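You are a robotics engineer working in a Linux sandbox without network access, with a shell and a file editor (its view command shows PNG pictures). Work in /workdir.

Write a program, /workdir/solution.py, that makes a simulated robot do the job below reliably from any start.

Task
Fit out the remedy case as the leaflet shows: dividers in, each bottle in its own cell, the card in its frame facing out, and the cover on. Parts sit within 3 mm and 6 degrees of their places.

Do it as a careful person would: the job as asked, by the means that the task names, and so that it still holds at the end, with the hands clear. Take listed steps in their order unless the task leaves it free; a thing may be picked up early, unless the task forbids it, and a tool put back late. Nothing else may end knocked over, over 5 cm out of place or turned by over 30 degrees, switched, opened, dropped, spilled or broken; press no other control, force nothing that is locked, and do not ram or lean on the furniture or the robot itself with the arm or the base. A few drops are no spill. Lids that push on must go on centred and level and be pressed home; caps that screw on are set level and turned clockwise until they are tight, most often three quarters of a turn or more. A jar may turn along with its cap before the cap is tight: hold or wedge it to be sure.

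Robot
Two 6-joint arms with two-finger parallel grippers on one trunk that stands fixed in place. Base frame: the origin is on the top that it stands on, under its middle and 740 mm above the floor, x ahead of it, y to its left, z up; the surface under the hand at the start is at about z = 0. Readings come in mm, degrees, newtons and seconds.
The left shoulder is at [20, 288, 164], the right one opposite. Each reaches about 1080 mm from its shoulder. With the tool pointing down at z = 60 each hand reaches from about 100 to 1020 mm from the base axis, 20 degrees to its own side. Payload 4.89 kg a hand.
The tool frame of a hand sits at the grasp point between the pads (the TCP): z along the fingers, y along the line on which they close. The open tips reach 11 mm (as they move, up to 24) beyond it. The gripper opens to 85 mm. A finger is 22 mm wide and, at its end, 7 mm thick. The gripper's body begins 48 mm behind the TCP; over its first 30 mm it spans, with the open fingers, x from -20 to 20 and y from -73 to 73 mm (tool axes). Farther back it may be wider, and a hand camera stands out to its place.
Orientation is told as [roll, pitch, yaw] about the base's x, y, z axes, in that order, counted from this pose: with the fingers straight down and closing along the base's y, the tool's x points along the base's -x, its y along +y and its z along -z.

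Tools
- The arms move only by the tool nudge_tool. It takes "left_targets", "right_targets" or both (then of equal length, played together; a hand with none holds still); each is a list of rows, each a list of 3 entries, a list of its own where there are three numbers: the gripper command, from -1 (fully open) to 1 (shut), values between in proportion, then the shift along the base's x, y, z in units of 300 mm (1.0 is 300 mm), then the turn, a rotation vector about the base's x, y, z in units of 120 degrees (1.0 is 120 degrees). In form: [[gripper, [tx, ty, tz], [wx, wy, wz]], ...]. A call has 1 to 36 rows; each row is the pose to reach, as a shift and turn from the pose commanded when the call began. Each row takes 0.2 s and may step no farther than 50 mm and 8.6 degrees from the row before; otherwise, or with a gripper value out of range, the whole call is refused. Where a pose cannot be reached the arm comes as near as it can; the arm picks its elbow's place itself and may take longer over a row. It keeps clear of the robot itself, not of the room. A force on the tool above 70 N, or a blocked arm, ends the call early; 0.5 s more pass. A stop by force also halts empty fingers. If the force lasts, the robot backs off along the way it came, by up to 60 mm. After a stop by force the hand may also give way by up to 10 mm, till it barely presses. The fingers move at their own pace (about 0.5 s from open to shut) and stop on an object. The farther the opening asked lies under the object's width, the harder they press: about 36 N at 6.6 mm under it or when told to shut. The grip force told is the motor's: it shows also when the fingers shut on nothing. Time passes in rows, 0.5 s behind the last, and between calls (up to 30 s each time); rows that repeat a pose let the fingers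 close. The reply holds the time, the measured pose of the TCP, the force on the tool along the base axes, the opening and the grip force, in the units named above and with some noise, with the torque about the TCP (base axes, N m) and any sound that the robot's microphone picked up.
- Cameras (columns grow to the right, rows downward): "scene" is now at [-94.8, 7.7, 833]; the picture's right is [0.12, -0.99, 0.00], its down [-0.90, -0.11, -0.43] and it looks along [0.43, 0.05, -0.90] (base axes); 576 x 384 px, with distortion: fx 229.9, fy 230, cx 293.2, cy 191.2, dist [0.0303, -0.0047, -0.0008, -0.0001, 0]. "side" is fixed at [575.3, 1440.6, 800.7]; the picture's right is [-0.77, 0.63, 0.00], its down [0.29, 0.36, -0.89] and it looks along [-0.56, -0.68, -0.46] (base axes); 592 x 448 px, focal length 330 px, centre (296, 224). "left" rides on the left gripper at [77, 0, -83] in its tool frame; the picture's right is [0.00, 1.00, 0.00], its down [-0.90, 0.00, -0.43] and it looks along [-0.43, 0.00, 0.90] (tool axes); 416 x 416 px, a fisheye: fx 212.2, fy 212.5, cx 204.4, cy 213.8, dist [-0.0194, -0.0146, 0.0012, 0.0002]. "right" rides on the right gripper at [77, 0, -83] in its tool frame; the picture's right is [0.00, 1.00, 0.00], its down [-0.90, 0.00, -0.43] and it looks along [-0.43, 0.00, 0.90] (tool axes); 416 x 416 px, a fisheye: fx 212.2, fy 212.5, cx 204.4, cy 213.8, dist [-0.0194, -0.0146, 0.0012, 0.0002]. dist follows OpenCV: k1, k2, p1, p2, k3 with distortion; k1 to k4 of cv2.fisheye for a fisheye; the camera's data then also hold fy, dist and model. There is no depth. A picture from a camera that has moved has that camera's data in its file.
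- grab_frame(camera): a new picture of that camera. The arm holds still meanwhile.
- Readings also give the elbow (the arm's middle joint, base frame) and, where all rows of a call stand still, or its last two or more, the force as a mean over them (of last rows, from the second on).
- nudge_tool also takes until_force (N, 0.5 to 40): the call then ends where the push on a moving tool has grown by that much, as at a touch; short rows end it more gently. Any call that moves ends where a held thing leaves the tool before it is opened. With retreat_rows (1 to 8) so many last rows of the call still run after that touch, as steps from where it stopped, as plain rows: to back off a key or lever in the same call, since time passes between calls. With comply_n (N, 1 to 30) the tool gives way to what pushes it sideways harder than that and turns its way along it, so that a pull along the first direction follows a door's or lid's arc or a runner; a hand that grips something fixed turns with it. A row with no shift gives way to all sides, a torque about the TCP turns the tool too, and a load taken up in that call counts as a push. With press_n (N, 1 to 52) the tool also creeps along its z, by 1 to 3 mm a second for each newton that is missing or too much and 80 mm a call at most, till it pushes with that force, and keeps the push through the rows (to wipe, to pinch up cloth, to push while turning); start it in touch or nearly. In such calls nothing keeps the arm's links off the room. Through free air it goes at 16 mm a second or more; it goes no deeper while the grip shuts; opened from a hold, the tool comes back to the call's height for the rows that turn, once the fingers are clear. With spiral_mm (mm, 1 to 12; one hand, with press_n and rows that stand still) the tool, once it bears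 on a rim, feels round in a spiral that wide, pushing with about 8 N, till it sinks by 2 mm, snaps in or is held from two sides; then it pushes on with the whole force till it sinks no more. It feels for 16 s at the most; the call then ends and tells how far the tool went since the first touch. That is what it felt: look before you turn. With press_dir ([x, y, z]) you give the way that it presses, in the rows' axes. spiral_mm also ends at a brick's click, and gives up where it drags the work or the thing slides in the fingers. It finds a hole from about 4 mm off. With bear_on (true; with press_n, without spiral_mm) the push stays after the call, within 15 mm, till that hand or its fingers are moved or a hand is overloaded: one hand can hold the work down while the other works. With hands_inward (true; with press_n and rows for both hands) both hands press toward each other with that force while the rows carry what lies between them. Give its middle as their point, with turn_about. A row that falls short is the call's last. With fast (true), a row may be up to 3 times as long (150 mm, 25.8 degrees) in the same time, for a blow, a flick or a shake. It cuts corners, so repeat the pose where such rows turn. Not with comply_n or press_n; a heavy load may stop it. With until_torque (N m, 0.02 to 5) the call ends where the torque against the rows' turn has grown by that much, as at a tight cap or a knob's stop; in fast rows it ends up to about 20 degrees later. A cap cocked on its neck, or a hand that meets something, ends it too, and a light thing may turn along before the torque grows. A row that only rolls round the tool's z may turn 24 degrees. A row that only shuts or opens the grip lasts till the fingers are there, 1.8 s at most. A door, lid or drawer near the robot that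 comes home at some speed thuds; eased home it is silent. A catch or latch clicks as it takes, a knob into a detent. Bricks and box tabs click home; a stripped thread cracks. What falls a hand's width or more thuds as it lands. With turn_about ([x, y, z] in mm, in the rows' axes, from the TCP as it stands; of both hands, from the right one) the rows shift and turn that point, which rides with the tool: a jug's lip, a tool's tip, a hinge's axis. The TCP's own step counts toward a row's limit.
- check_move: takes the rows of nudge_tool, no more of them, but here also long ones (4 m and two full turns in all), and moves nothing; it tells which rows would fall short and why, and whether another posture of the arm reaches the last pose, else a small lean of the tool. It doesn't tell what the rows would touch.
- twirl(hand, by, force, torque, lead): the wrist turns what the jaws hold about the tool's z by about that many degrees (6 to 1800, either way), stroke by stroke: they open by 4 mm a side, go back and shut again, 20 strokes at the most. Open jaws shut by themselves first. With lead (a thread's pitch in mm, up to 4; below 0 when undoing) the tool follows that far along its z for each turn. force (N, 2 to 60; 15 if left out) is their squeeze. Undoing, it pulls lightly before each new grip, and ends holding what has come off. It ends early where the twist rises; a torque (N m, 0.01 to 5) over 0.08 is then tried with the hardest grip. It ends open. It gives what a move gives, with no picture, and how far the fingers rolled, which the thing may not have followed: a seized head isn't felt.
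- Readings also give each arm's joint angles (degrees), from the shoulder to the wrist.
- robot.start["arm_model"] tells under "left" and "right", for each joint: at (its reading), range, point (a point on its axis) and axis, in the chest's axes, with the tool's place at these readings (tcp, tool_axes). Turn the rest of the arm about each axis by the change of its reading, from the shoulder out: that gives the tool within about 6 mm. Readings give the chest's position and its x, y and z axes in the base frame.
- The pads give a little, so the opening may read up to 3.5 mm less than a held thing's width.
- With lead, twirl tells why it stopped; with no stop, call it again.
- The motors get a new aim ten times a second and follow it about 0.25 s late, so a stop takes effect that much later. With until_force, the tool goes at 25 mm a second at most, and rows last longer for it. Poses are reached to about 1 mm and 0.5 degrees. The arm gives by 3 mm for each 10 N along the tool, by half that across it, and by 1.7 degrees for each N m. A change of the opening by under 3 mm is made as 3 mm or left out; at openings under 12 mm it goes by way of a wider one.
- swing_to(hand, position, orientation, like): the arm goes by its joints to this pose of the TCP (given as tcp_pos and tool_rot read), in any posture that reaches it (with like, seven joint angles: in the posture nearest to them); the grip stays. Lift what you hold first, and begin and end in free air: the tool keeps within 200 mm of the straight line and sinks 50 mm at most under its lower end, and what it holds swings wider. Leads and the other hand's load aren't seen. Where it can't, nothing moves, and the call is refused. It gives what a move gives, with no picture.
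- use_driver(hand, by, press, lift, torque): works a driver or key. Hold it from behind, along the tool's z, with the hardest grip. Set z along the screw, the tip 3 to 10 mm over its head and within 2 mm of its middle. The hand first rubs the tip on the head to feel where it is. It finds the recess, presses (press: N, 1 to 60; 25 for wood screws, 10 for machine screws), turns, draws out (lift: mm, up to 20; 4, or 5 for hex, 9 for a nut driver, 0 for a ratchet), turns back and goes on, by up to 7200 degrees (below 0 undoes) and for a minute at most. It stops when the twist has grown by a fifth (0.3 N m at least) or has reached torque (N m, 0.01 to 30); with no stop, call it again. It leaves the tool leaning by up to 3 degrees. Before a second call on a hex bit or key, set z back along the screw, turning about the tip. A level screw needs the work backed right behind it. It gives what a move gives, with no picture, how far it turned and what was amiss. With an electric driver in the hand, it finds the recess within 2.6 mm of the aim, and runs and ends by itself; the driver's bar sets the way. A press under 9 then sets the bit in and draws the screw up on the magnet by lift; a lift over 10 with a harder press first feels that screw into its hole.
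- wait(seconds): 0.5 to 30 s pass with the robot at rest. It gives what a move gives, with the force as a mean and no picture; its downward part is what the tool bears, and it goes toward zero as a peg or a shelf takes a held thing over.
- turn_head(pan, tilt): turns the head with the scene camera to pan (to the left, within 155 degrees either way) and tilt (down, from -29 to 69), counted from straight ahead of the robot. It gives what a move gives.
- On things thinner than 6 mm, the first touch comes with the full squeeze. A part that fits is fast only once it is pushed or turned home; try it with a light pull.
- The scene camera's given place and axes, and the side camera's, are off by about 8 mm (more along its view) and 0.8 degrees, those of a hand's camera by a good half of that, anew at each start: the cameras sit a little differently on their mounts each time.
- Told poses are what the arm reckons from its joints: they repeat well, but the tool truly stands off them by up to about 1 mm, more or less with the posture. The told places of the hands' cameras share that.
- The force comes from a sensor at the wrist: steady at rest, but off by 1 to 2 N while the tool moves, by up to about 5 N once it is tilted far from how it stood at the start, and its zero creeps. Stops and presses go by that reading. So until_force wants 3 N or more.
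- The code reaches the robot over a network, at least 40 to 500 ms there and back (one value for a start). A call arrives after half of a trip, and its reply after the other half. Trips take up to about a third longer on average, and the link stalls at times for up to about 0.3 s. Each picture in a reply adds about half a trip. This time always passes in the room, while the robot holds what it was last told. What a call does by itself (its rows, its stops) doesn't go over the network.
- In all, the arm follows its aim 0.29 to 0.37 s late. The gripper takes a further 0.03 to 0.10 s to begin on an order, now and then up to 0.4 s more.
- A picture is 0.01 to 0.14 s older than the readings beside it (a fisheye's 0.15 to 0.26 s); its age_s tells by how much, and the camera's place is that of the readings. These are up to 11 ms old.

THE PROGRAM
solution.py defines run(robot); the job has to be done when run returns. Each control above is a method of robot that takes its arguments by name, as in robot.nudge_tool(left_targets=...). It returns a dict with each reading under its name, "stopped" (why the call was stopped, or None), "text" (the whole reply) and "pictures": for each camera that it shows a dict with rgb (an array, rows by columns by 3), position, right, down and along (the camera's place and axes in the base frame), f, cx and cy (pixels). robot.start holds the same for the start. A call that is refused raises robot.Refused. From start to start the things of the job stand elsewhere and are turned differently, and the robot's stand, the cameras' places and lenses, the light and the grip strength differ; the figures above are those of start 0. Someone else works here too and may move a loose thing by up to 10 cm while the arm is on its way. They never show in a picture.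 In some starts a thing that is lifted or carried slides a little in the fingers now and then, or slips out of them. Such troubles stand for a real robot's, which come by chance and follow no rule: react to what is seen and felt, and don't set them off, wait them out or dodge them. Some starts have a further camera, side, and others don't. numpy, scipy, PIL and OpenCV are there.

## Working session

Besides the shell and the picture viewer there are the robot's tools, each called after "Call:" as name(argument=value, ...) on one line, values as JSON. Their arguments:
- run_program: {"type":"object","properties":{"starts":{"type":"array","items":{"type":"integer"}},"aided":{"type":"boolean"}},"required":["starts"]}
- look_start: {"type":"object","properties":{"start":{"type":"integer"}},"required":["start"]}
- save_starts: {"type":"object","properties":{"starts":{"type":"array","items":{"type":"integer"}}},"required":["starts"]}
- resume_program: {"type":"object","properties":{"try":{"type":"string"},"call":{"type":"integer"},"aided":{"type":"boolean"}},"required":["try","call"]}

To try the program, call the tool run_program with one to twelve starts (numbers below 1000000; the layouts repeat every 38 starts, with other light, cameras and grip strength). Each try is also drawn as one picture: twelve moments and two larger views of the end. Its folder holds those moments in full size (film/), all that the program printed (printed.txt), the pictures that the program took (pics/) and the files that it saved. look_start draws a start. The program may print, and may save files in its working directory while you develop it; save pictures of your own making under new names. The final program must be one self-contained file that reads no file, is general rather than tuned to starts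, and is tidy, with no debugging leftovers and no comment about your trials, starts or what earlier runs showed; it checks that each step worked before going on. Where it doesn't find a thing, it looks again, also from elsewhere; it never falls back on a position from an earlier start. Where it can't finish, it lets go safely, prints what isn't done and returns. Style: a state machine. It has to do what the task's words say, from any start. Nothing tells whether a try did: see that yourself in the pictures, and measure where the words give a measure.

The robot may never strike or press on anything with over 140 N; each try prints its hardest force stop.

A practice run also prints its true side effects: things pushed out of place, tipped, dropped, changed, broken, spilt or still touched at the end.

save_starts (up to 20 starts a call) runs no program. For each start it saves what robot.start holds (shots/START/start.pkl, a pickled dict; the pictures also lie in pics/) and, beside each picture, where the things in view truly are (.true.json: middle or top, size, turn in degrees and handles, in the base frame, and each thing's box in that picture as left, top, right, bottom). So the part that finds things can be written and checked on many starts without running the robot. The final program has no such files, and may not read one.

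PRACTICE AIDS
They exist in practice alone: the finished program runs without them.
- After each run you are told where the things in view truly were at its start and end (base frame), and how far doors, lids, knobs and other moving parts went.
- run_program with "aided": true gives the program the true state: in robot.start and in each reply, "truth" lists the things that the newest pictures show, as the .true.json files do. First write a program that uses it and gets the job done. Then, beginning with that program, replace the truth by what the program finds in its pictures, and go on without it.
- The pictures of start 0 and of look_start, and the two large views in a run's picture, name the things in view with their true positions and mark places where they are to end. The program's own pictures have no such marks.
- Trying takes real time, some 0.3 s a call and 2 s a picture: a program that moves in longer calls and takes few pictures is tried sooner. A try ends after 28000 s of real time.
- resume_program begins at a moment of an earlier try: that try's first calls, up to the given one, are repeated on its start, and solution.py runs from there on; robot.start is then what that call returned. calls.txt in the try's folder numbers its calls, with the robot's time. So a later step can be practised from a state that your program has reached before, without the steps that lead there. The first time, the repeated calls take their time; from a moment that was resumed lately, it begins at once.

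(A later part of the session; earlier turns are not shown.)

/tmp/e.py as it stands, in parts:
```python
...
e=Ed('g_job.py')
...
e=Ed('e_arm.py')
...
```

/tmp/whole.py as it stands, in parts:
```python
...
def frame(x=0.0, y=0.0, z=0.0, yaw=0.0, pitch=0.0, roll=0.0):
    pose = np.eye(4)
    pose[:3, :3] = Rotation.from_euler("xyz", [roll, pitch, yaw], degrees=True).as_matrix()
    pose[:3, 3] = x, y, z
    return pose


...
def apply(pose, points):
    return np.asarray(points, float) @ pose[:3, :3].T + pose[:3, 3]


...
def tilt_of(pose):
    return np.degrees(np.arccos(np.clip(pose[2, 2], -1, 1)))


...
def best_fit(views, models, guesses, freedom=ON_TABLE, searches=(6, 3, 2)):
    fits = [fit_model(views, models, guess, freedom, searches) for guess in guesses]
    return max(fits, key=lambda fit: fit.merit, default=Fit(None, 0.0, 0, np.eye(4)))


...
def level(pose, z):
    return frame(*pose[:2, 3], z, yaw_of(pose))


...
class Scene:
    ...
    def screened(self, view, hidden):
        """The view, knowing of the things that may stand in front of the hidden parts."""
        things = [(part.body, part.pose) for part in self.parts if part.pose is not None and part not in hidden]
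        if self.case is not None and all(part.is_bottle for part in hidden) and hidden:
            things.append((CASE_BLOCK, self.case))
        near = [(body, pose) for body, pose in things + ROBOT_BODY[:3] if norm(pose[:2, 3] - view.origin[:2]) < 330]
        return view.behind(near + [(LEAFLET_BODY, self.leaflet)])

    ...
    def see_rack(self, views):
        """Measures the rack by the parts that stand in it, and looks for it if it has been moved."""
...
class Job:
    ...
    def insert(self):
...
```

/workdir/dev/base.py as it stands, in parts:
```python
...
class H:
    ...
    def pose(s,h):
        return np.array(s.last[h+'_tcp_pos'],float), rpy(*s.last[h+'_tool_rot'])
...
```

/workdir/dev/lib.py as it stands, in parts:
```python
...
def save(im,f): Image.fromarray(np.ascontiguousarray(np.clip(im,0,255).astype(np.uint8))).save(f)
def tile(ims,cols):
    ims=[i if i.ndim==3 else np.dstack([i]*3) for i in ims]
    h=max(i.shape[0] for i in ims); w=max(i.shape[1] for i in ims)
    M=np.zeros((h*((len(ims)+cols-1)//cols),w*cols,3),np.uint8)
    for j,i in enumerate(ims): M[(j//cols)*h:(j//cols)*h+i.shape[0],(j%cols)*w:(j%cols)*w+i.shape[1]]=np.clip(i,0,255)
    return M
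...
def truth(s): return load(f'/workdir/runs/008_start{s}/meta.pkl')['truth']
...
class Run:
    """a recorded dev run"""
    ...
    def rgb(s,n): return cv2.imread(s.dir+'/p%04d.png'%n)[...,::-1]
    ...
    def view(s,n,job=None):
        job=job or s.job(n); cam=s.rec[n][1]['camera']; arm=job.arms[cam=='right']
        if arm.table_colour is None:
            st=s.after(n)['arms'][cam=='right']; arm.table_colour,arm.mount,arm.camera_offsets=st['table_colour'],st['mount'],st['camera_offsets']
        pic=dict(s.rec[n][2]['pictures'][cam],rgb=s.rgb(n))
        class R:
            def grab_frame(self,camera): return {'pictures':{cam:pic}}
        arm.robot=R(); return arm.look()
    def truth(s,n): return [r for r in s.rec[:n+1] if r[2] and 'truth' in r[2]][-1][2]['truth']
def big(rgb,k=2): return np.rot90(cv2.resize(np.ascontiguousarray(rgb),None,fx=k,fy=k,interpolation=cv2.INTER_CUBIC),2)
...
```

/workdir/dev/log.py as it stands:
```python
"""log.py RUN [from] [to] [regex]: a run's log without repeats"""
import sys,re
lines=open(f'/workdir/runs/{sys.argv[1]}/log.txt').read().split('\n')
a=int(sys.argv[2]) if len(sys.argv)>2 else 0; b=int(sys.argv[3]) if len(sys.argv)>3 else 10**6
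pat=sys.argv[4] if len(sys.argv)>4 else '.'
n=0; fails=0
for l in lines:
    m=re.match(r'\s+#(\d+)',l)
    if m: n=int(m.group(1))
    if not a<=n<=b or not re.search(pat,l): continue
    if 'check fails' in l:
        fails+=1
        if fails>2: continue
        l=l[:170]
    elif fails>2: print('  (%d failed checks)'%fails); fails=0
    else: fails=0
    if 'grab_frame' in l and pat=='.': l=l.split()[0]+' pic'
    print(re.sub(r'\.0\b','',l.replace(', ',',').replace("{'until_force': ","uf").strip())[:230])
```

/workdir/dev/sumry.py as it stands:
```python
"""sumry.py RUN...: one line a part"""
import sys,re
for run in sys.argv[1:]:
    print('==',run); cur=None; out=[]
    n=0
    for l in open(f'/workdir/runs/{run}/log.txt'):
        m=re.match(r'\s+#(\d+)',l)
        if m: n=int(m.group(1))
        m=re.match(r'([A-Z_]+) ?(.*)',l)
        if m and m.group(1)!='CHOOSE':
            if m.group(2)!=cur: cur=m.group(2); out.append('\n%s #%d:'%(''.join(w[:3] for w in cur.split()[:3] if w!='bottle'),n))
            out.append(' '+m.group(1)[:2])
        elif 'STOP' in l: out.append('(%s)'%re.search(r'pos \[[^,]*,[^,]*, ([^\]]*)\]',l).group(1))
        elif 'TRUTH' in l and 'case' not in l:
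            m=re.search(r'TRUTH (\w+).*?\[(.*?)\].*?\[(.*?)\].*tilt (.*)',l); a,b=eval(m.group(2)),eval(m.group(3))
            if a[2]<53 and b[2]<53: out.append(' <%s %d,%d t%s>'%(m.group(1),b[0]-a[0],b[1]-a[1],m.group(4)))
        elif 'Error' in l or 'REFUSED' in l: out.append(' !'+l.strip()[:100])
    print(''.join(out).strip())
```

Call:
run_program(starts=[1,3,14,30,22,36,34,5], aided=true)

```text
start 1: the program ran to its end; ended at 677 s after 388 calls; force stops 0; side effects: none; picture: runs/024_start1/film.png
truly, at the start (base frame, mm): walnut remedy case middle [262.0, 201.0, 24.0], turned -90.0 degrees; long divider middle [375.0, 415.0, 22.0], turned -104.0 degrees; long divider middle [410.0, 406.0, 22.0], turned -104.0 degrees; short divider middle [270.0, 441.0, 22.0], turned -104.0 degrees; short divider middle [305.0, 432.0, 22.0], turned -104.0 degrees; short divider middle [340.0, 424.0, 22.0], turned -104.0 degrees; yarrow dropper bottle middle [241.0, 51.0, 52.0], turned 78.0 degrees; arnica dropper bottle middle [80.0, 145.0, 52.0], turned 28.0 degrees; valerian dropper bottle middle [368.0, -35.0, 52.0], turned -110.0 degrees; nettle dropper bottle middle [303.0, -154.0, 52.0], turned 2.0 degrees; sage spray bottle middle [128.0, 23.0, 47.0], turned -147.0 degrees; chamomile spray bottle middle [86.0, -119.0, 47.0], turned -13.0 degrees; hawthorn spray bottle middle [96.0, -40.0, 47.0], turned 51.0 degrees; juniper spray bottle middle [247.0, -45.0, 47.0], turned 115.0 degrees; skullcap pill bottle middle [140.0, 263.0, 35.0], turned -158.0 degrees; fennel pill bottle middle [24.0, 227.0, 35.0], turned 62.0 degrees
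truly, at the end (base frame, mm): walnut remedy case middle [255.0, 201.0, 24.0], turned -90.0 degrees; long divider middle [237.0, 201.0, 24.0], turned 90.0 degrees; long divider middle [281.0, 201.0, 24.0], turned -90.0 degrees; short divider middle [259.0, 245.0, 24.0], turned -180.0 degrees; short divider middle [259.0, 157.0, 24.0], turned -180.0 degrees; short divider middle [259.0, 201.0, 24.0], turned -180.0 degrees; yarrow dropper bottle middle [241.0, 51.0, 52.0], turned 78.0 degrees; arnica dropper bottle middle [80.0, 145.0, 52.0], turned 28.0 degrees; valerian dropper bottle middle [368.0, -35.0, 52.0], turned -110.0 degrees; nettle dropper bottle middle [303.0, -154.0, 52.0], turned 2.0 degrees; sage spray bottle middle [128.0, 23.0, 47.0], turned -147.0 degrees; chamomile spray bottle middle [86.0, -119.0, 47.0], turned -13.0 degrees; hawthorn spray bottle middle [96.0, -40.0, 47.0], turned 51.0 degrees; juniper spray bottle middle [247.0, -45.0, 47.0], turned 115.0 degrees; skullcap pill bottle middle [140.0, 263.0, 35.0], turned -158.0 degrees; fennel pill bottle middle [24.0, 227.0, 35.0], turned 62.0 degrees
calls 388 real 1042 cpu 71 tries 3333300000000000000

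start 3: the program ran to its end; ended at 776 s after 442 calls; force stops 0; side effects: none; picture: runs/024_start3/film.png
truly, at the start (base frame, mm): walnut remedy case middle [191.0, 196.0, 24.0], turned -179.0 degrees; long divider middle [356.0, 410.0, 22.0], turned -93.0 degrees; long divider middle [392.0, 408.0, 22.0], turned -93.0 degrees; short divider middle [248.0, 416.0, 22.0], turned -93.0 degrees; short divider middle [284.0, 414.0, 22.0], turned -93.0 degrees; short divider middle [320.0, 412.0, 22.0], turned -93.0 degrees; yarrow dropper bottle middle [390.0, 43.0, 52.0], turned -15.0 degrees; arnica dropper bottle middle [322.0, -242.0, 52.0], turned -112.0 degrees; valerian dropper bottle middle [96.0, -134.0, 52.0], turned 21.0 degrees; nettle dropper bottle middle [462.0, -143.0, 52.0], turned 25.0 degrees; sage spray bottle middle [125.0, 44.0, 47.0], turned -117.0 degrees; chamomile spray bottle middle [314.0, 64.0, 47.0], turned 103.0 degrees; hawthorn spray bottle middle [328.0, -146.0, 47.0], turned -6.0 degrees; juniper spray bottle middle [477.0, 4.0, 47.0], turned -45.0 degrees; skullcap pill bottle middle [460.0, -76.0, 35.0], turned 125.0 degrees; fennel pill bottle middle [323.0, -40.0, 35.0], turned -127.0 degrees
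truly, at the end (base frame, mm): walnut remedy case middle [189.0, 196.0, 24.0], turned -179.0 degrees; long divider middle [189.0, 214.0, 24.0], turned -179.0 degrees; long divider middle [190.0, 170.0, 24.0], turned -179.0 degrees; short divider middle [233.0, 193.0, 24.0], turned -89.0 degrees; short divider middle [146.0, 192.0, 24.0], turned 91.0 degrees; short divider middle [189.0, 193.0, 24.0], turned 91.0 degrees; yarrow dropper bottle middle [390.0, 43.0, 52.0], turned -15.0 degrees; arnica dropper bottle middle [322.0, -242.0, 52.0], turned -112.0 degrees; valerian dropper bottle middle [96.0, -134.0, 52.0], turned 21.0 degrees; nettle dropper bottle middle [462.0, -143.0, 52.0], turned 25.0 degrees; sage spray bottle middle [125.0, 44.0, 47.0], turned -117.0 degrees; chamomile spray bottle middle [314.0, 64.0, 47.0], turned 103.0 degrees; hawthorn spray bottle middle [328.0, -146.0, 47.0], turned -6.0 degrees; juniper spray bottle middle [477.0, 4.0, 47.0], turned -45.0 degrees; skullcap pill bottle middle [460.0, -76.0, 35.0], turned 125.0 degrees; fennel pill bottle middle [323.0, -40.0, 35.0], turned -127.0 degrees
calls 442 real 1212 cpu 77 tries 3533300000000000000

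start 14: the program ran to its end; ended at 973 s after 597 calls; force stops 0; side effects: none; picture: runs/024_start14/film.png
truly, at the start (base frame, mm): walnut remedy case middle [221.0, 179.0, 24.0], turned -16.0 degrees; long divider middle [325.0, 422.0, 22.0], turned -68.0 degrees; long divider middle [358.0, 436.0, 22.0], turned -68.0 degrees; short divider middle [225.0, 381.0, 22.0], turned -68.0 degrees; short divider middle [258.0, 395.0, 22.0], turned -68.0 degrees; short divider middle [291.0, 409.0, 22.0], turned -68.0 degrees; yarrow dropper bottle middle [408.0, -93.0, 52.0], turned -75.0 degrees; arnica dropper bottle middle [417.0, -2.0, 52.0], turned -108.0 degrees; valerian dropper bottle middle [253.0, -1.0, 52.0], turned 169.0 degrees; nettle dropper bottle middle [362.0, -155.0, 52.0], turned 101.0 degrees; sage spray bottle middle [593.0, -131.0, 47.0], turned 7.0 degrees; chamomile spray bottle middle [408.0, -232.0, 47.0], turned 21.0 degrees; hawthorn spray bottle middle [56.0, -120.0, 47.0], turned 79.0 degrees; juniper spray bottle middle [547.0, 1.0, 47.0], turned -2.0 degrees; skullcap pill bottle middle [463.0, -117.0, 35.0], turned -87.0 degrees; fennel pill bottle middle [527.0, -115.0, 35.0], turned 78.0 degrees
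truly, at the end (base frame, mm): walnut remedy case middle [219.0, 180.0, 24.0], turned -17.0 degrees; long divider middle [214.0, 163.0, 24.0], turned 163.0 degrees; long divider middle [227.0, 205.0, 24.0], turned 163.0 degrees; short divider middle [239.0, 387.0, 20.0], turned -68.0 degrees; short divider middle [262.0, 170.0, 24.0], turned 73.0 degrees; short divider middle [221.0, 183.0, 24.0], turned 73.0 degrees; yarrow dropper bottle middle [408.0, -93.0, 52.0], turned -75.0 degrees; arnica dropper bottle middle [417.0, -2.0, 52.0], turned -108.0 degrees; valerian dropper bottle middle [253.0, -1.0, 52.0], turned 169.0 degrees; nettle dropper bottle middle [362.0, -155.0, 52.0], turned 101.0 degrees; sage spray bottle middle [593.0, -131.0, 47.0], turned 7.0 degrees; chamomile spray bottle middle [408.0, -232.0, 47.0], turned 21.0 degrees; hawthorn spray bottle middle [56.0, -120.0, 47.0], turned 79.0 degrees; juniper spray bottle middle [547.0, 1.0, 47.0], turned -2.0 degrees; skullcap pill bottle middle [463.0, -117.0, 35.0], turned -87.0 degrees; fennel pill bottle middle [527.0, -115.0, 35.0], turned 78.0 degrees
Not done: short divider 3, red dropper bottle, yellow dropper bottle, blue dropper bottle, green dropper bottle, green spray bottle, yellow spray bottle, red spray bottle, blue spray bottle, blue pill bottle, green pill bottle, yellow pill bottle, red pill bottle, card, cover
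calls 597 real 1345 cpu 119 tries 3333900000000000000

start 30: the program ran to its end; ended at 702 s after 470 calls; force stops 0; side effects: none; picture: runs/024_start30/film.png
truly, at the start (base frame, mm): walnut remedy case middle [277.0, 165.0, 24.0], turned -177.0 degrees; long divider middle [373.0, 371.0, 22.0], turned -122.0 degrees; long divider middle [403.0, 352.0, 22.0], turned -122.0 degrees; short divider middle [281.0, 427.0, 22.0], turned -122.0 degrees; short divider middle [311.0, 409.0, 22.0], turned -122.0 degrees; short divider middle [342.0, 390.0, 22.0], turned -122.0 degrees; yarrow dropper bottle middle [462.0, 0.0, 52.0], turned 86.0 degrees; arnica dropper bottle middle [314.0, 32.0, 52.0], turned 50.0 degrees; valerian dropper bottle middle [280.0, -116.0, 52.0], turned 22.0 degrees; nettle dropper bottle middle [133.0, -152.0, 52.0], turned -170.0 degrees; sage spray bottle middle [72.0, 91.0, 47.0], turned 52.0 degrees; chamomile spray bottle middle [550.0, -160.0, 47.0], turned -16.0 degrees; hawthorn spray bottle middle [271.0, -230.0, 47.0], turned -92.0 degrees; juniper spray bottle middle [344.0, -191.0, 47.0], turned 53.0 degrees; skullcap pill bottle middle [276.0, -37.0, 35.0], turned 41.0 degrees; fennel pill bottle middle [347.0, -124.0, 35.0], turned -57.0 degrees
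truly, at the end (base frame, mm): walnut remedy case middle [274.0, 166.0, 24.0], turned -177.0 degrees; long divider middle [273.0, 184.0, 24.0], turned -177.0 degrees; long divider middle [275.0, 140.0, 24.0], turned -177.0 degrees; short divider middle [288.0, 423.0, 27.0], turned -122.0 degrees; short divider middle [230.0, 160.0, 24.0], turned 93.0 degrees; short divider middle [274.0, 162.0, 24.0], turned -87.0 degrees; yarrow dropper bottle middle [462.0, 0.0, 52.0], turned 86.0 degrees; arnica dropper bottle middle [314.0, 32.0, 52.0], turned 50.0 degrees; valerian dropper bottle middle [280.0, -116.0, 52.0], turned 22.0 degrees; nettle dropper bottle middle [133.0, -152.0, 52.0], turned -170.0 degrees; sage spray bottle middle [72.0, 91.0, 47.0], turned 52.0 degrees; chamomile spray bottle middle [550.0, -160.0, 47.0], turned -16.0 degrees; hawthorn spray bottle middle [271.0, -230.0, 47.0], turned -92.0 degrees; juniper spray bottle middle [344.0, -191.0, 47.0], turned 53.0 degrees; skullcap pill bottle middle [276.0, -37.0, 35.0], turned 41.0 degrees; fennel pill bottle middle [347.0, -124.0, 35.0], turned -57.0 degrees
Not done: short divider 3, red dropper bottle, yellow dropper bottle, blue dropper bottle, green dropper bottle, green spray bottle, yellow spray bottle, red spray bottle, blue spray bottle, blue pill bottle, green pill bottle, yellow pill bottle, red pill bottle, card, cover
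calls 470 real 1074 cpu 83 tries 3333900000000000000

start 22: the program ran to its end; ended at 736 s after 403 calls; force stops 0; side effects: none; picture: runs/024_start22/film.png
truly, at the start (base frame, mm): walnut remedy case middle [174.0, 64.0, 24.0], turned -95.0 degrees; long divider middle [368.0, 320.0, 22.0], turned -106.0 degrees; long divider middle [402.0, 310.0, 22.0], turned -106.0 degrees; short divider middle [264.0, 350.0, 22.0], turned -106.0 degrees; short divider middle [298.0, 340.0, 22.0], turned -106.0 degrees; short divider middle [333.0, 330.0, 22.0], turned -106.0 degrees; yarrow dropper bottle middle [255.0, -309.0, 52.0], turned 86.0 degrees; arnica dropper bottle middle [144.0, -114.0, 52.0], turned -47.0 degrees; valerian dropper bottle middle [401.0, -177.0, 52.0], turned 28.0 degrees; nettle dropper bottle middle [246.0, -149.0, 52.0], turned 59.0 degrees; sage spray bottle middle [382.0, -113.0, 47.0], turned -125.0 degrees; chamomile spray bottle middle [320.0, 161.0, 47.0], turned 101.0 degrees; hawthorn spray bottle middle [446.0, -249.0, 47.0], turned -93.0 degrees; juniper spray bottle middle [511.0, -58.0, 47.0], turned -56.0 degrees; skullcap pill bottle middle [335.0, -188.0, 35.0], turned -175.0 degrees; fennel pill bottle middle [316.0, -90.0, 35.0], turned -73.0 degrees
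truly, at the end (base frame, mm): walnut remedy case middle [173.0, 62.0, 24.0], turned -96.0 degrees; long divider middle [155.0, 64.0, 24.0], turned -96.0 degrees; long divider middle [199.0, 59.0, 24.0], turned -96.0 degrees; short divider middle [182.0, 106.0, 24.0], turned 174.0 degrees; short divider middle [172.0, 18.0, 24.0], turned -6.0 degrees; short divider middle [177.0, 62.0, 24.0], turned 174.0 degrees; yarrow dropper bottle middle [255.0, -309.0, 52.0], turned 86.0 degrees; arnica dropper bottle middle [144.0, -114.0, 52.0], turned -47.0 degrees; valerian dropper bottle middle [401.0, -177.0, 52.0], turned 28.0 degrees; nettle dropper bottle middle [246.0, -149.0, 52.0], turned 59.0 degrees; sage spray bottle middle [382.0, -113.0, 47.0], turned -125.0 degrees; chamomile spray bottle middle [320.0, 161.0, 47.0], turned 101.0 degrees; hawthorn spray bottle middle [446.0, -249.0, 47.0], turned -93.0 degrees; juniper spray bottle middle [511.0, -58.0, 47.0], turned -56.0 degrees; skullcap pill bottle middle [335.0, -188.0, 35.0], turned -175.0 degrees; fennel pill bottle middle [316.0, -90.0, 35.0], turned -73.0 degrees
calls 403 real 1147 cpu 77 tries 3333300000000000000

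start 36: the program ran to its end; ended at 987 s after 541 calls; force stops 0; side effects: none; picture: runs/024_start36/film.png
truly, at the start (base frame, mm): walnut remedy case middle [218.0, -63.0, 24.0], turned -94.0 degrees; long divider middle [178.0, 175.0, 22.0], turned -93.0 degrees; long divider middle [213.0, 173.0, 22.0], turned -93.0 degrees; short divider middle [70.0, 182.0, 22.0], turned -93.0 degrees; short divider middle [106.0, 180.0, 22.0], turned -93.0 degrees; short divider middle [142.0, 178.0, 22.0], turned -93.0 degrees; yarrow dropper bottle middle [16.0, -221.0, 52.0], turned -72.0 degrees; arnica dropper bottle middle [221.0, -266.0, 52.0], turned 53.0 degrees; valerian dropper bottle middle [93.0, -16.0, 52.0], turned 151.0 degrees; nettle dropper bottle middle [150.0, -311.0, 52.0], turned 38.0 degrees; sage spray bottle middle [54.0, -84.0, 47.0], turned -79.0 degrees; chamomile spray bottle middle [124.0, -212.0, 47.0], turned 29.0 degrees; hawthorn spray bottle middle [285.0, -220.0, 47.0], turned -95.0 degrees; juniper spray bottle middle [429.0, -191.0, 47.0], turned -89.0 degrees; skullcap pill bottle middle [402.0, -353.0, 35.0], turned 89.0 degrees; fennel pill bottle middle [287.0, -470.0, 35.0], turned 5.0 degrees
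truly, at the end (base frame, mm): walnut remedy case middle [215.0, -66.0, 24.0], turned -94.0 degrees; long divider middle [197.0, -65.0, 24.0], turned -94.0 degrees; long divider middle [241.0, -68.0, 24.0], turned -94.0 degrees; short divider middle [65.0, 189.0, 22.0], turned -92.0 degrees; short divider middle [216.0, -111.0, 24.0], turned 176.0 degrees; short divider middle [218.0, -67.0, 24.0], turned 176.0 degrees; yarrow dropper bottle middle [16.0, -221.0, 52.0], turned -72.0 degrees; arnica dropper bottle middle [221.0, -266.0, 52.0], turned 53.0 degrees; valerian dropper bottle middle [93.0, -16.0, 52.0], turned 151.0 degrees; nettle dropper bottle middle [150.0, -311.0, 52.0], turned 38.0 degrees; sage spray bottle middle [54.0, -84.0, 47.0], turned -79.0 degrees; chamomile spray bottle middle [124.0, -212.0, 47.0], turned 29.0 degrees; hawthorn spray bottle middle [285.0, -220.0, 47.0], turned -95.0 degrees; juniper spray bottle middle [429.0, -191.0, 47.0], turned -89.0 degrees; skullcap pill bottle middle [402.0, -353.0, 35.0], turned 89.0 degrees; fennel pill bottle middle [287.0, -470.0, 35.0], turned 5.0 degrees
Not done: short divider 3, red dropper bottle, yellow dropper bottle, blue dropper bottle, green dropper bottle, green spray bottle, yellow spray bottle, red spray bottle, blue spray bottle, blue pill bottle, green pill bottle, yellow pill bottle, red pill bottle, card, cover
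calls 541 real 1481 cpu 77 tries 3333900000000000000

start 34: the program ran to its end; ended at 864 s after 405 calls; force stops 0; side effects: none; picture: runs/024_start34/film.png
truly, at the start (base frame, mm): walnut remedy case middle [270.0, 29.0, 24.0], turned 84.0 degrees; long divider middle [291.0, 318.0, 22.0], turned -68.0 degrees; long divider middle [325.0, 331.0, 22.0], turned -68.0 degrees; short divider middle [191.0, 277.0, 22.0], turned -68.0 degrees; short divider middle [225.0, 290.0, 22.0], turned -68.0 degrees; short divider middle [258.0, 304.0, 22.0], turned -68.0 degrees; yarrow dropper bottle middle [413.0, -155.0, 52.0], turned 21.0 degrees; arnica dropper bottle middle [137.0, -48.0, 52.0], turned 163.0 degrees; valerian dropper bottle middle [221.0, -352.0, 52.0], turned -147.0 degrees; nettle dropper bottle middle [371.0, -356.0, 52.0], turned -90.0 degrees; sage spray bottle middle [473.0, -182.0, 47.0], turned 126.0 degrees; chamomile spray bottle middle [487.0, -289.0, 47.0], turned 77.0 degrees; hawthorn spray bottle middle [421.0, -288.0, 47.0], turned 179.0 degrees; juniper spray bottle middle [512.0, -121.0, 47.0], turned 86.0 degrees; skullcap pill bottle middle [105.0, 72.0, 35.0], turned 146.0 degrees; fennel pill bottle middle [343.0, -243.0, 35.0], turned 109.0 degrees
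truly, at the end (base frame, mm): walnut remedy case middle [268.0, 32.0, 24.0], turned 85.0 degrees; long divider middle [286.0, 31.0, 24.0], turned 85.0 degrees; long divider middle [242.0, 35.0, 24.0], turned 85.0 degrees; short divider middle [260.0, -11.0, 24.0], turned 175.0 degrees; short divider middle [268.0, 76.0, 24.0], turned 175.0 degrees; short divider middle [264.0, 33.0, 24.0], turned -5.0 degrees; yarrow dropper bottle middle [413.0, -155.0, 52.0], turned 21.0 degrees; arnica dropper bottle middle [137.0, -48.0, 52.0], turned 163.0 degrees; valerian dropper bottle middle [221.0, -352.0, 52.0], turned -147.0 degrees; nettle dropper bottle middle [371.0, -356.0, 52.0], turned -90.0 degrees; sage spray bottle middle [473.0, -182.0, 47.0], turned 126.0 degrees; chamomile spray bottle middle [487.0, -289.0, 47.0], turned 77.0 degrees; hawthorn spray bottle middle [421.0, -288.0, 47.0], turned 179.0 degrees; juniper spray bottle middle [512.0, -121.0, 47.0], turned 86.0 degrees; skullcap pill bottle middle [105.0, 72.0, 35.0], turned 146.0 degrees; fennel pill bottle middle [343.0, -243.0, 35.0], turned 109.0 degrees
calls 405 real 1225 cpu 70 tries 3333300000000000000

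start 5: the program ran to its end; ended at 777 s after 395 calls; force stops 0; side effects: none; picture: runs/024_start5/film.png
truly, at the start (base frame, mm): walnut remedy case middle [230.0, 67.0, 24.0], turned 76.0 degrees; long divider middle [475.0, 261.0, 22.0], turned -110.0 degrees; long divider middle [509.0, 249.0, 22.0], turned -110.0 degrees; short divider middle [374.0, 298.0, 22.0], turned -110.0 degrees; short divider middle [408.0, 286.0, 22.0], turned -110.0 degrees; short divider middle [442.0, 273.0, 22.0], turned -110.0 degrees; yarrow dropper bottle middle [486.0, -151.0, 52.0], turned 78.0 degrees; arnica dropper bottle middle [119.0, -88.0, 52.0], turned -101.0 degrees; valerian dropper bottle middle [245.0, -221.0, 52.0], turned -56.0 degrees; nettle dropper bottle middle [239.0, -110.0, 52.0], turned 104.0 degrees; sage spray bottle middle [378.0, -276.0, 47.0], turned -10.0 degrees; chamomile spray bottle middle [429.0, -140.0, 47.0], turned -79.0 degrees; hawthorn spray bottle middle [279.0, -302.0, 47.0], turned -89.0 degrees; juniper spray bottle middle [315.0, -80.0, 47.0], turned -4.0 degrees; skullcap pill bottle middle [380.0, -39.0, 35.0], turned -12.0 degrees; fennel pill bottle middle [318.0, -194.0, 35.0], turned 145.0 degrees
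truly, at the end (base frame, mm): walnut remedy case middle [229.0, 73.0, 24.0], turned 77.0 degrees; long divider middle [247.0, 69.0, 24.0], turned 77.0 degrees; long divider middle [204.0, 79.0, 24.0], turned 77.0 degrees; short divider middle [215.0, 31.0, 24.0], turned 167.0 degrees; short divider middle [236.0, 117.0, 24.0], turned 166.0 degrees; short divider middle [226.0, 74.0, 24.0], turned -13.0 degrees; yarrow dropper bottle middle [486.0, -151.0, 52.0], turned 78.0 degrees; arnica dropper bottle middle [119.0, -88.0, 52.0], turned -101.0 degrees; valerian dropper bottle middle [245.0, -221.0, 52.0], turned -56.0 degrees; nettle dropper bottle middle [239.0, -110.0, 52.0], turned 104.0 degrees; sage spray bottle middle [378.0, -276.0, 47.0], turned -10.0 degrees; chamomile spray bottle middle [429.0, -140.0, 47.0], turned -79.0 degrees; hawthorn spray bottle middle [279.0, -302.0, 47.0], turned -89.0 degrees; juniper spray bottle middle [315.0, -80.0, 47.0], turned -4.0 degrees; skullcap pill bottle middle [380.0, -39.0, 35.0], turned -12.0 degrees; fennel pill bottle middle [318.0, -194.0, 35.0], turned 145.0 degrees
calls 395 real 1116 cpu 75 tries 3333300000000000000
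```

```bash
cd /workdir; for s in 3 14 30 36; do python3 dev/sumry.py 024_start$s | cut -c1-300; grep DROPPED runs/024_start$s/log.txt; done; grep -h DROPPED runs/024_start{1,22,34,5}/log.txt
```

```text
== 024_start3
#0: SU
londiv1 #56: AP GR CA RE SE AP GR CA IN(85.8)(45.8) RE CH
londiv2 #124: AP GR CA RE SE AP GR CA(105.4) RE SE AP GR CA IN(85.4)(45.4) RE CH
shodiv1 #231: AP GR CA RE SE AP GR CA IN(85.7)(45.8) RE CH
shodiv2 #299: AP GR CA RE SE AP GR CA IN(85.4)(45.7) RE CH
shodiv3 #367: AP GR CA(96.8) RE SE AP GR CA IN(85.2)(45.2) RE CH
     DROPPED long divider 1 []
     DROPPED long divider 2 []
     DROPPED short divider 1 []
     DROPPED short divider 2 []
     DROPPED short divider 3 []
== 024_start14
#0: SU
londiv1 #48: AP GR CA RE SE AP GR CA IN(85.1)(44.4) RE CH
londiv2 #116: AP GR CA RE SE AP GR CA IN(85.4)(45.0) RE CH
shodiv1 #184: AP GR CA RE SE AP GR CA IN(85.7)(45.5) RE CH
shodiv2 #257: AP GR CA RE SE AP GR CA IN(85.4)(45.4) RE CH
shodiv3 #329: AP GR CA RE SE AP AP SE AP SE AP SE AP SE AP SE AP GR AP SE AP AP SE FI
     DROPPED long divider 1 []
     DROPPED long divider 2 []
     DROPPED short divider 1 []
     DROPPED short divider 2 []
     DROPPED short divider 3 [([239.0, 387.0, 20.0], 90)]
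== 024_start30
#0: SU
londiv1 #48: AP GR CA RE SE AP GR CA IN(85.2)(44.9) RE CH
londiv2 #116: AP GR CA RE SE AP GR CA IN(85.1)(45.3) RE CH
shodiv1 #184: AP GR CA RE SE AP GR CA IN(85.5)(45.3) RE CH
shodiv2 #252: AP GR CA RE SE AP GR CA IN(88.2)(48.4) RE CH
shodiv3 #330: AP GR CA RE SE AP GR(66.9) AP GR(66.9) AP GR(66.8) AP GR(66.8) AP SE AP GR(66.2) AP GR(67.1) AP GR(67.1) AP GR(66.9) AP GR(66.6) FI
     DROPPED long divider 1 []
     DROPPED long divider 2 []
     DROPPED short divider 1 [([340.0, 390.0, 22.0], 8)]
     DROPPED short divider 2 []
     DROPPED short divider 3 [([286.0, 424.0, 27.0], 30)]
== 024_start36
#0: SU
londiv1 #48: AP GR CA RE SE AP GR CA IN(85.7)(45.6) RE CH
londiv2 #117: AP GR CA RE SE AP GR CA IN(85.0)(45.0) RE CH
shodiv1 #188: AP GR CA RE SE AP GR CA IN(85.3)(45.3) RE CH
shodiv2 #259: AP GR CA RE SE AP GR CA IN(85.5)(45.4) RE CH
shodiv3 #330: AP GR CA RE SE AP GR CA IN(87.2) CA IN(86.9) CA IN(86.5) CA IN(86.4) CA IN(86.5) CA IN(86.3) CA IN(86.4) CA IN(86.3) CA IN(86.4) CA IN(86.4) SE(46.3) SE FI
     DROPPED long divider 1 [([211.0, 173.0, 22.0], 8)]
     DROPPED long divider 2 [([172.0, 176.0, 22.0], 7), ([100.0, 179.0, 22.0], 8)]
     DROPPED short divider 1 [([64.0, 181.0, 22.0], 8)]
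     DROPPED short divider 2 [([63.0, 181.0, 22.0], 8)]
     DROPPED short divider 3 [([67.0, 187.0, 22.0], 8)]
     DROPPED long divider 1 []
     DROPPED long divider 2 [([344.0, 423.0, 22.0], 5)]
     DROPPED short divider 1 []
     DROPPED short divider 2 []
     DROPPED short divider 3 []
     DROPPED long divider 1 []
     DROPPED long divider 2 [([367.0, 320.0, 22.0], 7)]
     DROPPED short divider 1 []
     DROPPED short divider 2 []
     DROPPED short divider 3 []
     DROPPED long divider 1 []
     DROPPED long divider 2 []
     DROPPED short divider 1 []
     DROPPED short divider 2 []
     DROPPED short divider 3 []
     DROPPED long divider 1 []
     DROPPED long divider 2 [([473.0, 261.0, 22.0], 8)]
     DROPPED short divider 1 [([441.0, 273.0, 22.0], 3)]
     DROPPED short divider 2 []
     DROPPED short divider 3 [([373.0, 298.0, 22.0], 8)]
```

```bash
cd /workdir; python3 dev/log.py 024_start36 372 410 | cut -c1-220; python3 - <<'E'
import sys; sys.path.insert(0,'/workdir/dev')
from lib import *
ims=[]
for s in (14,30,36):
    r=Run(f'024_start{s}'); 
    st=[x for x in r.states if x[1]=='approach' and x[0]>345][0]
    n=next(k for k in range(st[0]+1,len(r.rec)) if r.rec[k][0]=='grab_frame'); print(s,n)
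    ims.append(big(r.rgb(n)[100:360,60:350],2))
save(tile(ims,3),'/workdir/v/a.png')
E
```

```text
#372 634s r rows 7  pos [330.1,-129.6,330.4] rot [-0.2,9.9,-0.1] F [0.4,0.3,-0.7] T [-0.02,0.08,0.01] w 20.7
#373 pic
fit see_case q 0.78 n 4901 at [215.8,-65.8,0,0,0,-93.1] moved [1.3,-1.6,0,0,0,-0.2]
fit see_rack q 0.61 n 403 at [139.8,177.5,0,0,0,-92.7] moved [1.1,2.3,0,0,0,-0.1]
CHOOSE
APPROACH short divider 3
#375 642s l rows 19  pos [165.9,818.2,600.5] rot [0,0,94] F [0.1,1,0.1] T [-0.11,0.03,0.03] w 20.7
#377 646s r rows 15  pos [68,180.8,159.4] rot [-0.2,0.1,87.1] F [0.1,0.1,-0.4] T [-0.01,0,0.01] w 20.7
#378 647s r rows 3  pos [68.1,180.8,159.5] rot [-0.2,0.1,87.1] F [0.2,0.1,-0.3] T [-0.01,0.01,0.01] w 20.7
#379 pic
fit see_rack q 0.68 n 133 at [141.1,175.1,0,0,0,-92.2] moved [2.3,1.3,0,0,0,0.5]
fit see_part q 0.50 n 107 at [64.7,177.9,6,-7.6,-0,-92.3] moved [0.1,-4.5,0,-7.6,-0,-0.1]
GRASP short divider 3
#380 649s r rows 5  pos [64.5,178.2,70.1] rot [-0.1,0.2,87.6] F [-0.4,0.3,0] T [-0.04,-0.05,0.02] w 20.7
#381 652s r rows 7 uf6} pos [64.6,177.8,41.2] rot [-0.2,0.1,87.6] F [-0.3,0.4,0.1] T [-0.05,-0.02,0.02] w 20.7
#382 653s r rows 3  pos [64.6,177.8,41.3] rot [-0.1,0.1,87.5] F [-0.4,0.4,0.7] T [-0.06,-0.04,0.01] w 4.1
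#383 pic
held short divider [9.2,0,-19.3] tilt 0
fit see_hold q 0.85 n 74 at [63.9,177.1,6,0.1,-0.1,-92.3] moved [0.7,-0.8,0,0,0,0.2]
CARRY short divider 3
#384 656s r rows 10  pos [64.5,177.9,165.9] rot [-0.2,0.1,87.6] F [-0.2,0.4,0.1] T [-0.06,-0.01,-0.01] w 4.1
#386 660s r rows 16  pos [232.9,-23.8,165.1] rot [0.3,0.2,-3.3] F [0,0.3,-0.4] T [-0.06,0.01,-0.01] w 4.1
#387 pic
held short divider [9.2,0.2,-24.1] tilt 2
fit see_case q 0.93 n 902 at [218.1,-64.7,0,0,0,-92.9] moved [-1.2,2.2,0,0,0,0.2]
INSERT short divider 3
#389 662s r rows 3  pos [222.9,22.2,97.5] rot [0.3,0.2,-3.3] F [0.4,0.3,0.3] T [-0.02,0.05,0.01] w 4.1
#390 666s r rows 19 uf14} pos [222.9,22.6,87.2] rot [-0.2,-0.4,-3.3] F [-0.4,0.6,1.1] T [-0.07,-0.01,0.02] w 4.1 STOP stopped in row 13 (right hand): the force on the tool changed by as much as was asked; the commanded p
#391 668s r rows 6  pos [220.9,-21.5,91.8] rot [-0.1,0,-2.8] F [-0.2,0.7,-0.2] T [-0.08,0,-0.01] w 4.1
#392 pic
held short divider [9.1,-0,-22.8] tilt 0
fit see_hold q 0.82 n 74 at [220.5,-20.9,52.6,-0.1,-0.4,177.5] moved [-0.3,0.1,-0,0,0,0.1]
fit see_case q 0.90 n 757 at [218.3,-64.8,0,0,0,-92.9] moved [0.1,0.2,0,0,0,0]
#393 670s r rows 2  pos [221.1,-21.6,91.9] rot [0.1,-2.2,-3.3] F [0.6,0.9,0] T [-0.13,0.09,-0.04] w 4.1
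#394 678s r rows 36 uf8} pos [220.4,-21.6,79] rot [-0.3,-2.8,-3.1] F [0.5,0.1,-0.3] T [0.01,0.06,-0.01] w 4.1
#395 683s r rows 22 uf8} pos [218.1,-20.8,76.1] rot [-0.1,-0.9,-3.1] F [-1.3,0.4,4.2] T [0.01,-0.35,0.03] w 4.1
CARRY short divider 3
#396 685s r rows 8  pos [217.9,-21.4,169.5] rot [-0.2,-0.3,-3.2] F [0.1,0.8,-0.9] T [-0.1,0.03,0] w 4.1
#398 687s r rows 4  pos [234.3,-22.2,169] rot [-0.2,-0.3,-3.2] F [-0.4,0.7,0.2] T [-0.09,-0.06,0.01] w 4.1
#399 pic
held short divider [9.6,-0.2,-23.1] tilt 2
fit see_case q 0.94 n 901 at [218.1,-65.2,0,0,0,-93] moved [0.4,-0.2,0,0,0,-0.1]
INSERT short divider 3
#401 689s r rows 3  pos [223.4,21.7,101.4] rot [-0.1,-0.3,-3.2] F [-0.3,0.4,0] T [-0.02,-0.03,0] w 4.1
#402 693s r rows 19 uf14} pos [223.5,22.5,86.9] rot [-0.2,0.1,-3.1] F [0.1,0.6,1] T [-0.02,0.01,-0.02] w 4.1 STOP stopped in row 15 (right hand): the force on the tool changed by as much as was asked; the commanded pose 
#403 695s r rows 6  pos [220.1,-21.9,91.9] rot [-0.3,-0.5,-3.6] F [-0.2,0.3,-0.1] T [-0.04,-0.03,0.02] w 4.1
#404 pic
held short divider [9.7,-0.4,-23] tilt 1
fit see_hold q 0.82 n 74 at [219.7,-21.5,53,0.1,0.6,176.7] moved [0.3,0.1,-0,-0,0,0]
fit see_case q 0.88 n 762 at [218,-64.8,0,0,0,-92.9] moved [-0.4,-0.1,0,0,0,0.1]
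#405 697s r rows 2  pos [221.6,-21.2,91.8] rot [0.2,2.3,-3.1] F [0,0.8,-0.3] T [-0.12,0.02,0.02] w 4.1
#406 705s r rows 36 uf8} pos [221.5,-22,80] rot [-0.1,2.3,-3.1] F [-1.3,0.1,5] T [-0.09,-0.31,-0.02] w 4.1
#407 710s r rows 22 uf8} pos [224,-21.7,75.6] rot [-0.1,-0.1,-3.1] F [-1.2,0.9,5.2] T [0.01,-0.3,0.08] w 4.1
CARRY short divider 3
#408 712s r rows 8  pos [223.5,-21.9,168.6] rot [-0.2,0.4,-3.2] F [-0.4,0.7,-0.2] T [-0.08,-0.05,0.01] w 4.1
#410 714s r rows 4  pos [234.6,-22.6,168.3] rot [-0.3,0,-3.1] F [0,0.5,-0.2] T [-0.08,0.02,0.02] w 4.1
14 380
30 377
36 379
```

View /workdir/v/a.png

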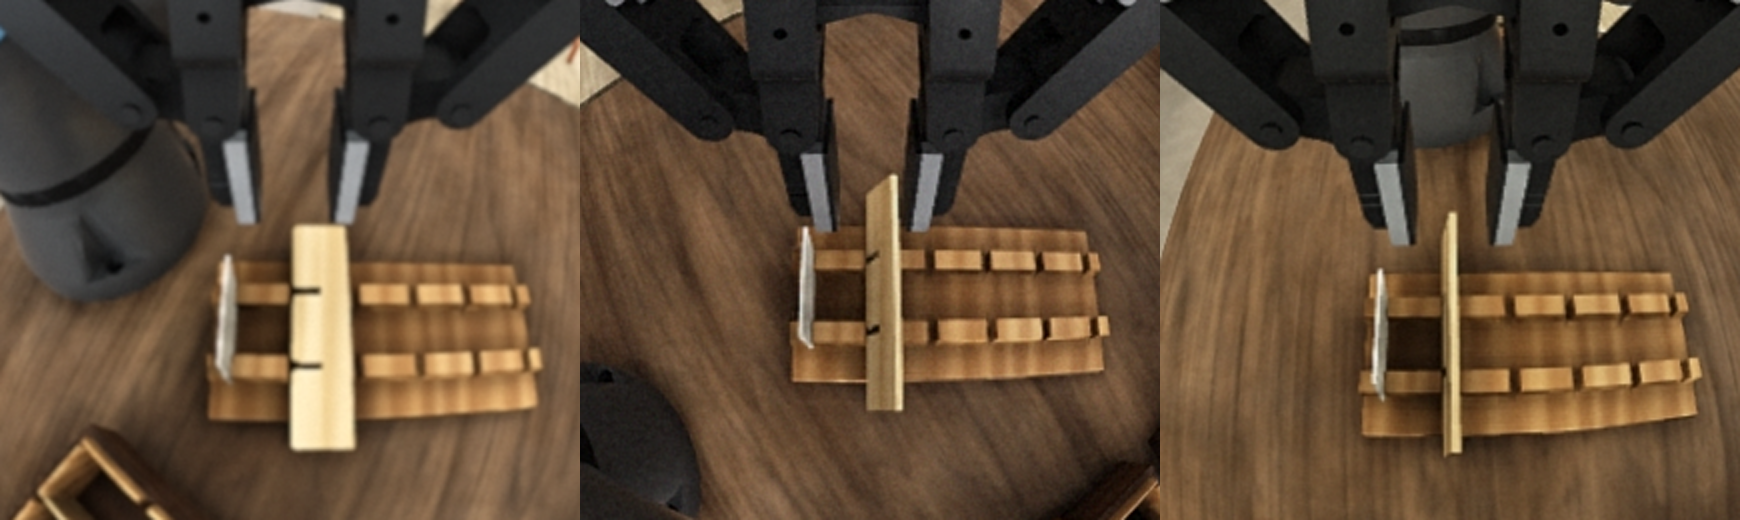

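```bash
cd /workdir; cat > dev/t40.py <<'E'
import sys; sys.path.insert(0,'/workdir/dev')
from lib import *
for s in (14,30,36,1,3,5,22,34):
    r=Run(f'024_start{s}')
    for st in [x for x in r.states if x[1]=='approach']:
        n=next((k for k in range(st[0]+1,len(r.rec)) if r.rec[k][0]=='grab_frame'),None)
        job=r.job(n); part=job.part
        if part.origin is None or part.tries>3: continue
        v=r.view(n,job); sc=job.scene; sc.see_rack([v]); views=[sc.screened(v,[part])]
        t=min((t for t in r.truth(n) if 'divider' in t['name']),key=lambda t:norm(t['centre']-part.pose[:3,3]))
        out=[]
        for guesses,fr in (([part.pose],(3,3,0,8,0,1.5)),([part.pose@frame(a,roll=l) for a in (0,-10,10) for l in (0,-25,25)],(3,3,0,8,0,1.5)),([part.pose@frame(a,roll=l) for a in (0,-10,10) for l in (0,-25,25)],(3,1,2,8,0,1.5))):
            f=best_fit(views,part.looks,guesses,fr); e=apply(inv(level(f.pose,0)),t['centre'])
            out.append('q %.2f lean %4.0f e %s'%(f.quality,tilt_of(f.pose),e[:2].round(1)))
        print(s,n,part.name,'tilt',t['tilt'],' | '.join(out))
E
python3 dev/t40.py
```

```text
14 95 long divider 1 tilt 0 q 1.00 lean    0 e [-1.  0.] | q 1.00 lean    0 e [-1.  0.] | q 1.00 lean    0 e [-1.1 -0. ]
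14 163 long divider 2 tilt 0 q 0.97 lean    0 e [-0.5  0.4] | q 0.97 lean    0 e [-0.5  0.4] | q 0.98 lean    0 e [-0.5  0.4]
14 236 short divider 1 tilt 0 q 1.00 lean    0 e [-0.7  0. ] | q 1.00 lean    0 e [-0.7  0. ] | q 1.00 lean    0 e [-0.7  0.1]
14 308 short divider 2 tilt 2 q 1.00 lean    0 e [-0.8 -0.8] | q 1.00 lean    0 e [-0.8 -0.8] | q 1.00 lean    0 e [-0.9 -0.8]
14 380 short divider 3 tilt 0 q 0.91 lean    9 e [-27. -35.] | q 0.91 lean    9 e [-27. -35.] | q 0.88 lean    9 e [-24.7 -36.6]
30 95 long divider 1 tilt 0 q 1.00 lean    1 e [0.  0.5] | q 1.00 lean    1 e [0.  0.5] | q 1.00 lean    1 e [0.  0.5]
30 163 long divider 2 tilt 0 q 0.99 lean    0 e [-0.4  0.1] | q 0.99 lean    0 e [-0.4  0.1] | q 0.99 lean    0 e [-0.5  0.1]
30 231 short divider 1 tilt 8 q 0.75 lean    8 e [ 0.7 -2.1] | q 0.83 lean    4 e [-8.7 -0.1] | q 0.80 lean    3 e [-8.4 -0.1]
30 307 short divider 2 tilt 0 q 1.00 lean    0 e [0.  1.4] | q 1.00 lean    0 e [0.  1.4] | q 1.00 lean    0 e [0.  1.4]
30 377 short divider 3 tilt 30 q 0.56 lean    0 e [0.4 7.3] | q 0.86 lean   29 e [4.5 7.6] | q 0.90 lean   28 e [1.5 7.5]
36 96 long divider 1 tilt 8 q 0.87 lean    1 e [-1.2  1. ] | q 0.87 lean    1 e [-1.2  1. ] | q 0.87 lean    1 e [-1.1  0.8]
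36 167 long divider 2 tilt 7 q 0.86 lean    1 e [-0.1  0.9] | q 0.86 lean    1 e [-0.1  0.9] | q 0.87 lean    1 e [0.6 0.8]
36 238 short divider 1 tilt 0 q 1.00 lean    0 e [0.6 0.8] | q 1.00 lean    0 e [0.6 0.8] | q 1.00 lean    0 e [0.6 0.8]
36 309 short divider 2 tilt 0 q 1.00 lean    0 e [-0.1  0.7] | q 1.00 lean    0 e [-0.1  0.7] | q 1.00 lean    0 e [-0.1  0.7]
36 379 short divider 3 tilt 8 q 0.50 lean    8 e [-9.1  2. ] | q 0.95 lean    7 e [0.6 1.7] | q 0.98 lean    0 e [ 0.6 -2.7]
1 95 long divider 1 tilt 0 q 0.99 lean    0 e [-0.1 -0.6] | q 0.99 lean    0 e [-0.1 -0.6] | q 0.99 lean    0 e [-0.1 -0.7]
1 163 long divider 2 tilt 0 q 0.97 lean    0 e [-0.6 -1.1] | q 0.97 lean    0 e [-0.6 -1.1] | q 0.97 lean    0 e [-0.6 -1.1]
1 231 short divider 1 tilt 0 q 1.00 lean    0 e [ 0.5 -0.3] | q 1.00 lean    0 e [ 0.5 -0.3] | q 1.00 lean    0 e [ 0.5 -0.3]
1 299 short divider 2 tilt 0 q 1.00 lean    1 e [ 0.4 -1.3] | q 1.00 lean    1 e [ 0.4 -1.3] | q 1.00 lean    0 e [ 0.4 -1.2]
1 367 short divider 3 tilt 0 q 1.00 lean    0 e [-0.  -0.5] | q 1.00 lean    0 e [-0.  -0.5] | q 1.00 lean    0 e [ 0.  -0.4]
3 103 long divider 1 tilt 0 q 0.96 lean    0 e [-0.4  0.5] | q 0.96 lean    0 e [-0.4  0.5] | q 0.96 lean    0 e [-0.3  0.4]
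3 171 long divider 2 tilt 0 q 1.00 lean    1 e [-1.2  0.8] | q 1.00 lean    1 e [-1.2  0.8] | q 1.00 lean    0 e [-1.1  0.4]
3 278 short divider 1 tilt 2 q 1.00 lean    1 e [0.4 0.2] | q 1.00 lean    1 e [0.4 0.2] | q 1.00 lean    1 e [0.4 0.1]
3 346 short divider 2 tilt 0 q 1.00 lean    0 e [ 0.3 -0.3] | q 1.00 lean    0 e [ 0.3 -0.3] | q 1.00 lean    0 e [ 0.3 -0.3]
3 421 short divider 3 tilt 0 q 0.97 lean    0 e [0.3 0.1] | q 0.97 lean    0 e [0.3 0.1] | q 0.97 lean    0 e [0.3 0.1]
5 96 long divider 1 tilt 0 q 0.98 lean    0 e [-0.   0.2] | q 0.98 lean    0 e [-0.   0.2] | q 0.98 lean    0 e [-0.1  0.2]
5 164 long divider 2 tilt 8 q 0.98 lean    7 e [ 0.4 -2.2] | q 0.98 lean    7 e [ 0.4 -2.2] | q 0.97 lean    7 e [ 0.4 -2.2]
5 232 short divider 1 tilt 3 q 1.00 lean    1 e [0.  0.8] | q 1.00 lean    1 e [0.  0.8] | q 1.00 lean    0 e [-0.   0.9]
5 304 short divider 2 tilt 0 q 1.00 lean    0 e [ 0.1 -0.5] | q 1.00 lean    0 e [ 0.1 -0.5] | q 1.00 lean    0 e [ 0.2 -0.6]
5 374 short divider 3 tilt 8 q 0.95 lean    0 e [-0.1 -3.1] | q 0.95 lean    0 e [-0.1 -3.1] | q 0.95 lean    0 e [-0.2 -3.1]
22 93 long divider 1 tilt 0 q 0.97 lean    1 e [-1.4  0.4] | q 0.97 lean    1 e [-1.4  0.4] | q 0.99 lean    1 e [-1.   0.4]
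22 161 long divider 2 tilt 7 q 0.93 lean    8 e [-2.  -1.7] | q 0.93 lean    8 e [-2.  -1.7] | q 0.92 lean    8 e [-1.8 -1.6]
22 236 short divider 1 tilt 0 q 1.00 lean    0 e [0.5 0.5] | q 1.00 lean    0 e [0.5 0.5] | q 1.00 lean    0 e [0.6 0.4]
22 310 short divider 2 tilt 0 q 1.00 lean    0 e [-0.1  0.6] | q 1.00 lean    0 e [-0.1  0.6] | q 1.00 lean    0 e [0.1 0.7]
22 382 short divider 3 tilt 0 q 1.00 lean    0 e [ 0.5 -0. ] | q 1.00 lean    0 e [ 0.5 -0. ] | q 1.00 lean    0 e [ 0.5 -0. ]
34 96 long divider 1 tilt 0 q 0.98 lean    1 e [-0.1  0.7] | q 0.98 lean    1 e [-0.1  0.7] | q 0.99 lean    0 e [-0.   0.8]
34 164 long divider 2 tilt 0 q 0.99 lean    0 e [-0.5  0.4] | q 0.99 lean    0 e [-0.5  0.4] | q 0.99 lean    0 e [-0.5  0.4]
34 238 short divider 1 tilt 0 q 1.00 lean    0 e [0.  0.9] | q 1.00 lean    0 e [0.  0.9] | q 1.00 lean    0 e [0. 1.]
34 312 short divider 2 tilt 0 q 1.00 lean    0 e [-0.1 -0.5] | q 1.00 lean    0 e [-0.1 -0.5] | q 0.97 lean    0 e [-0.4 -0.5]
34 384 short divider 3 tilt 0 q 0.97 lean    0 e [ 0.5 -0. ] | q 0.97 lean    0 e [ 0.5 -0. ] | q 0.97 lean    0 e [ 0.5 -0. ]
```

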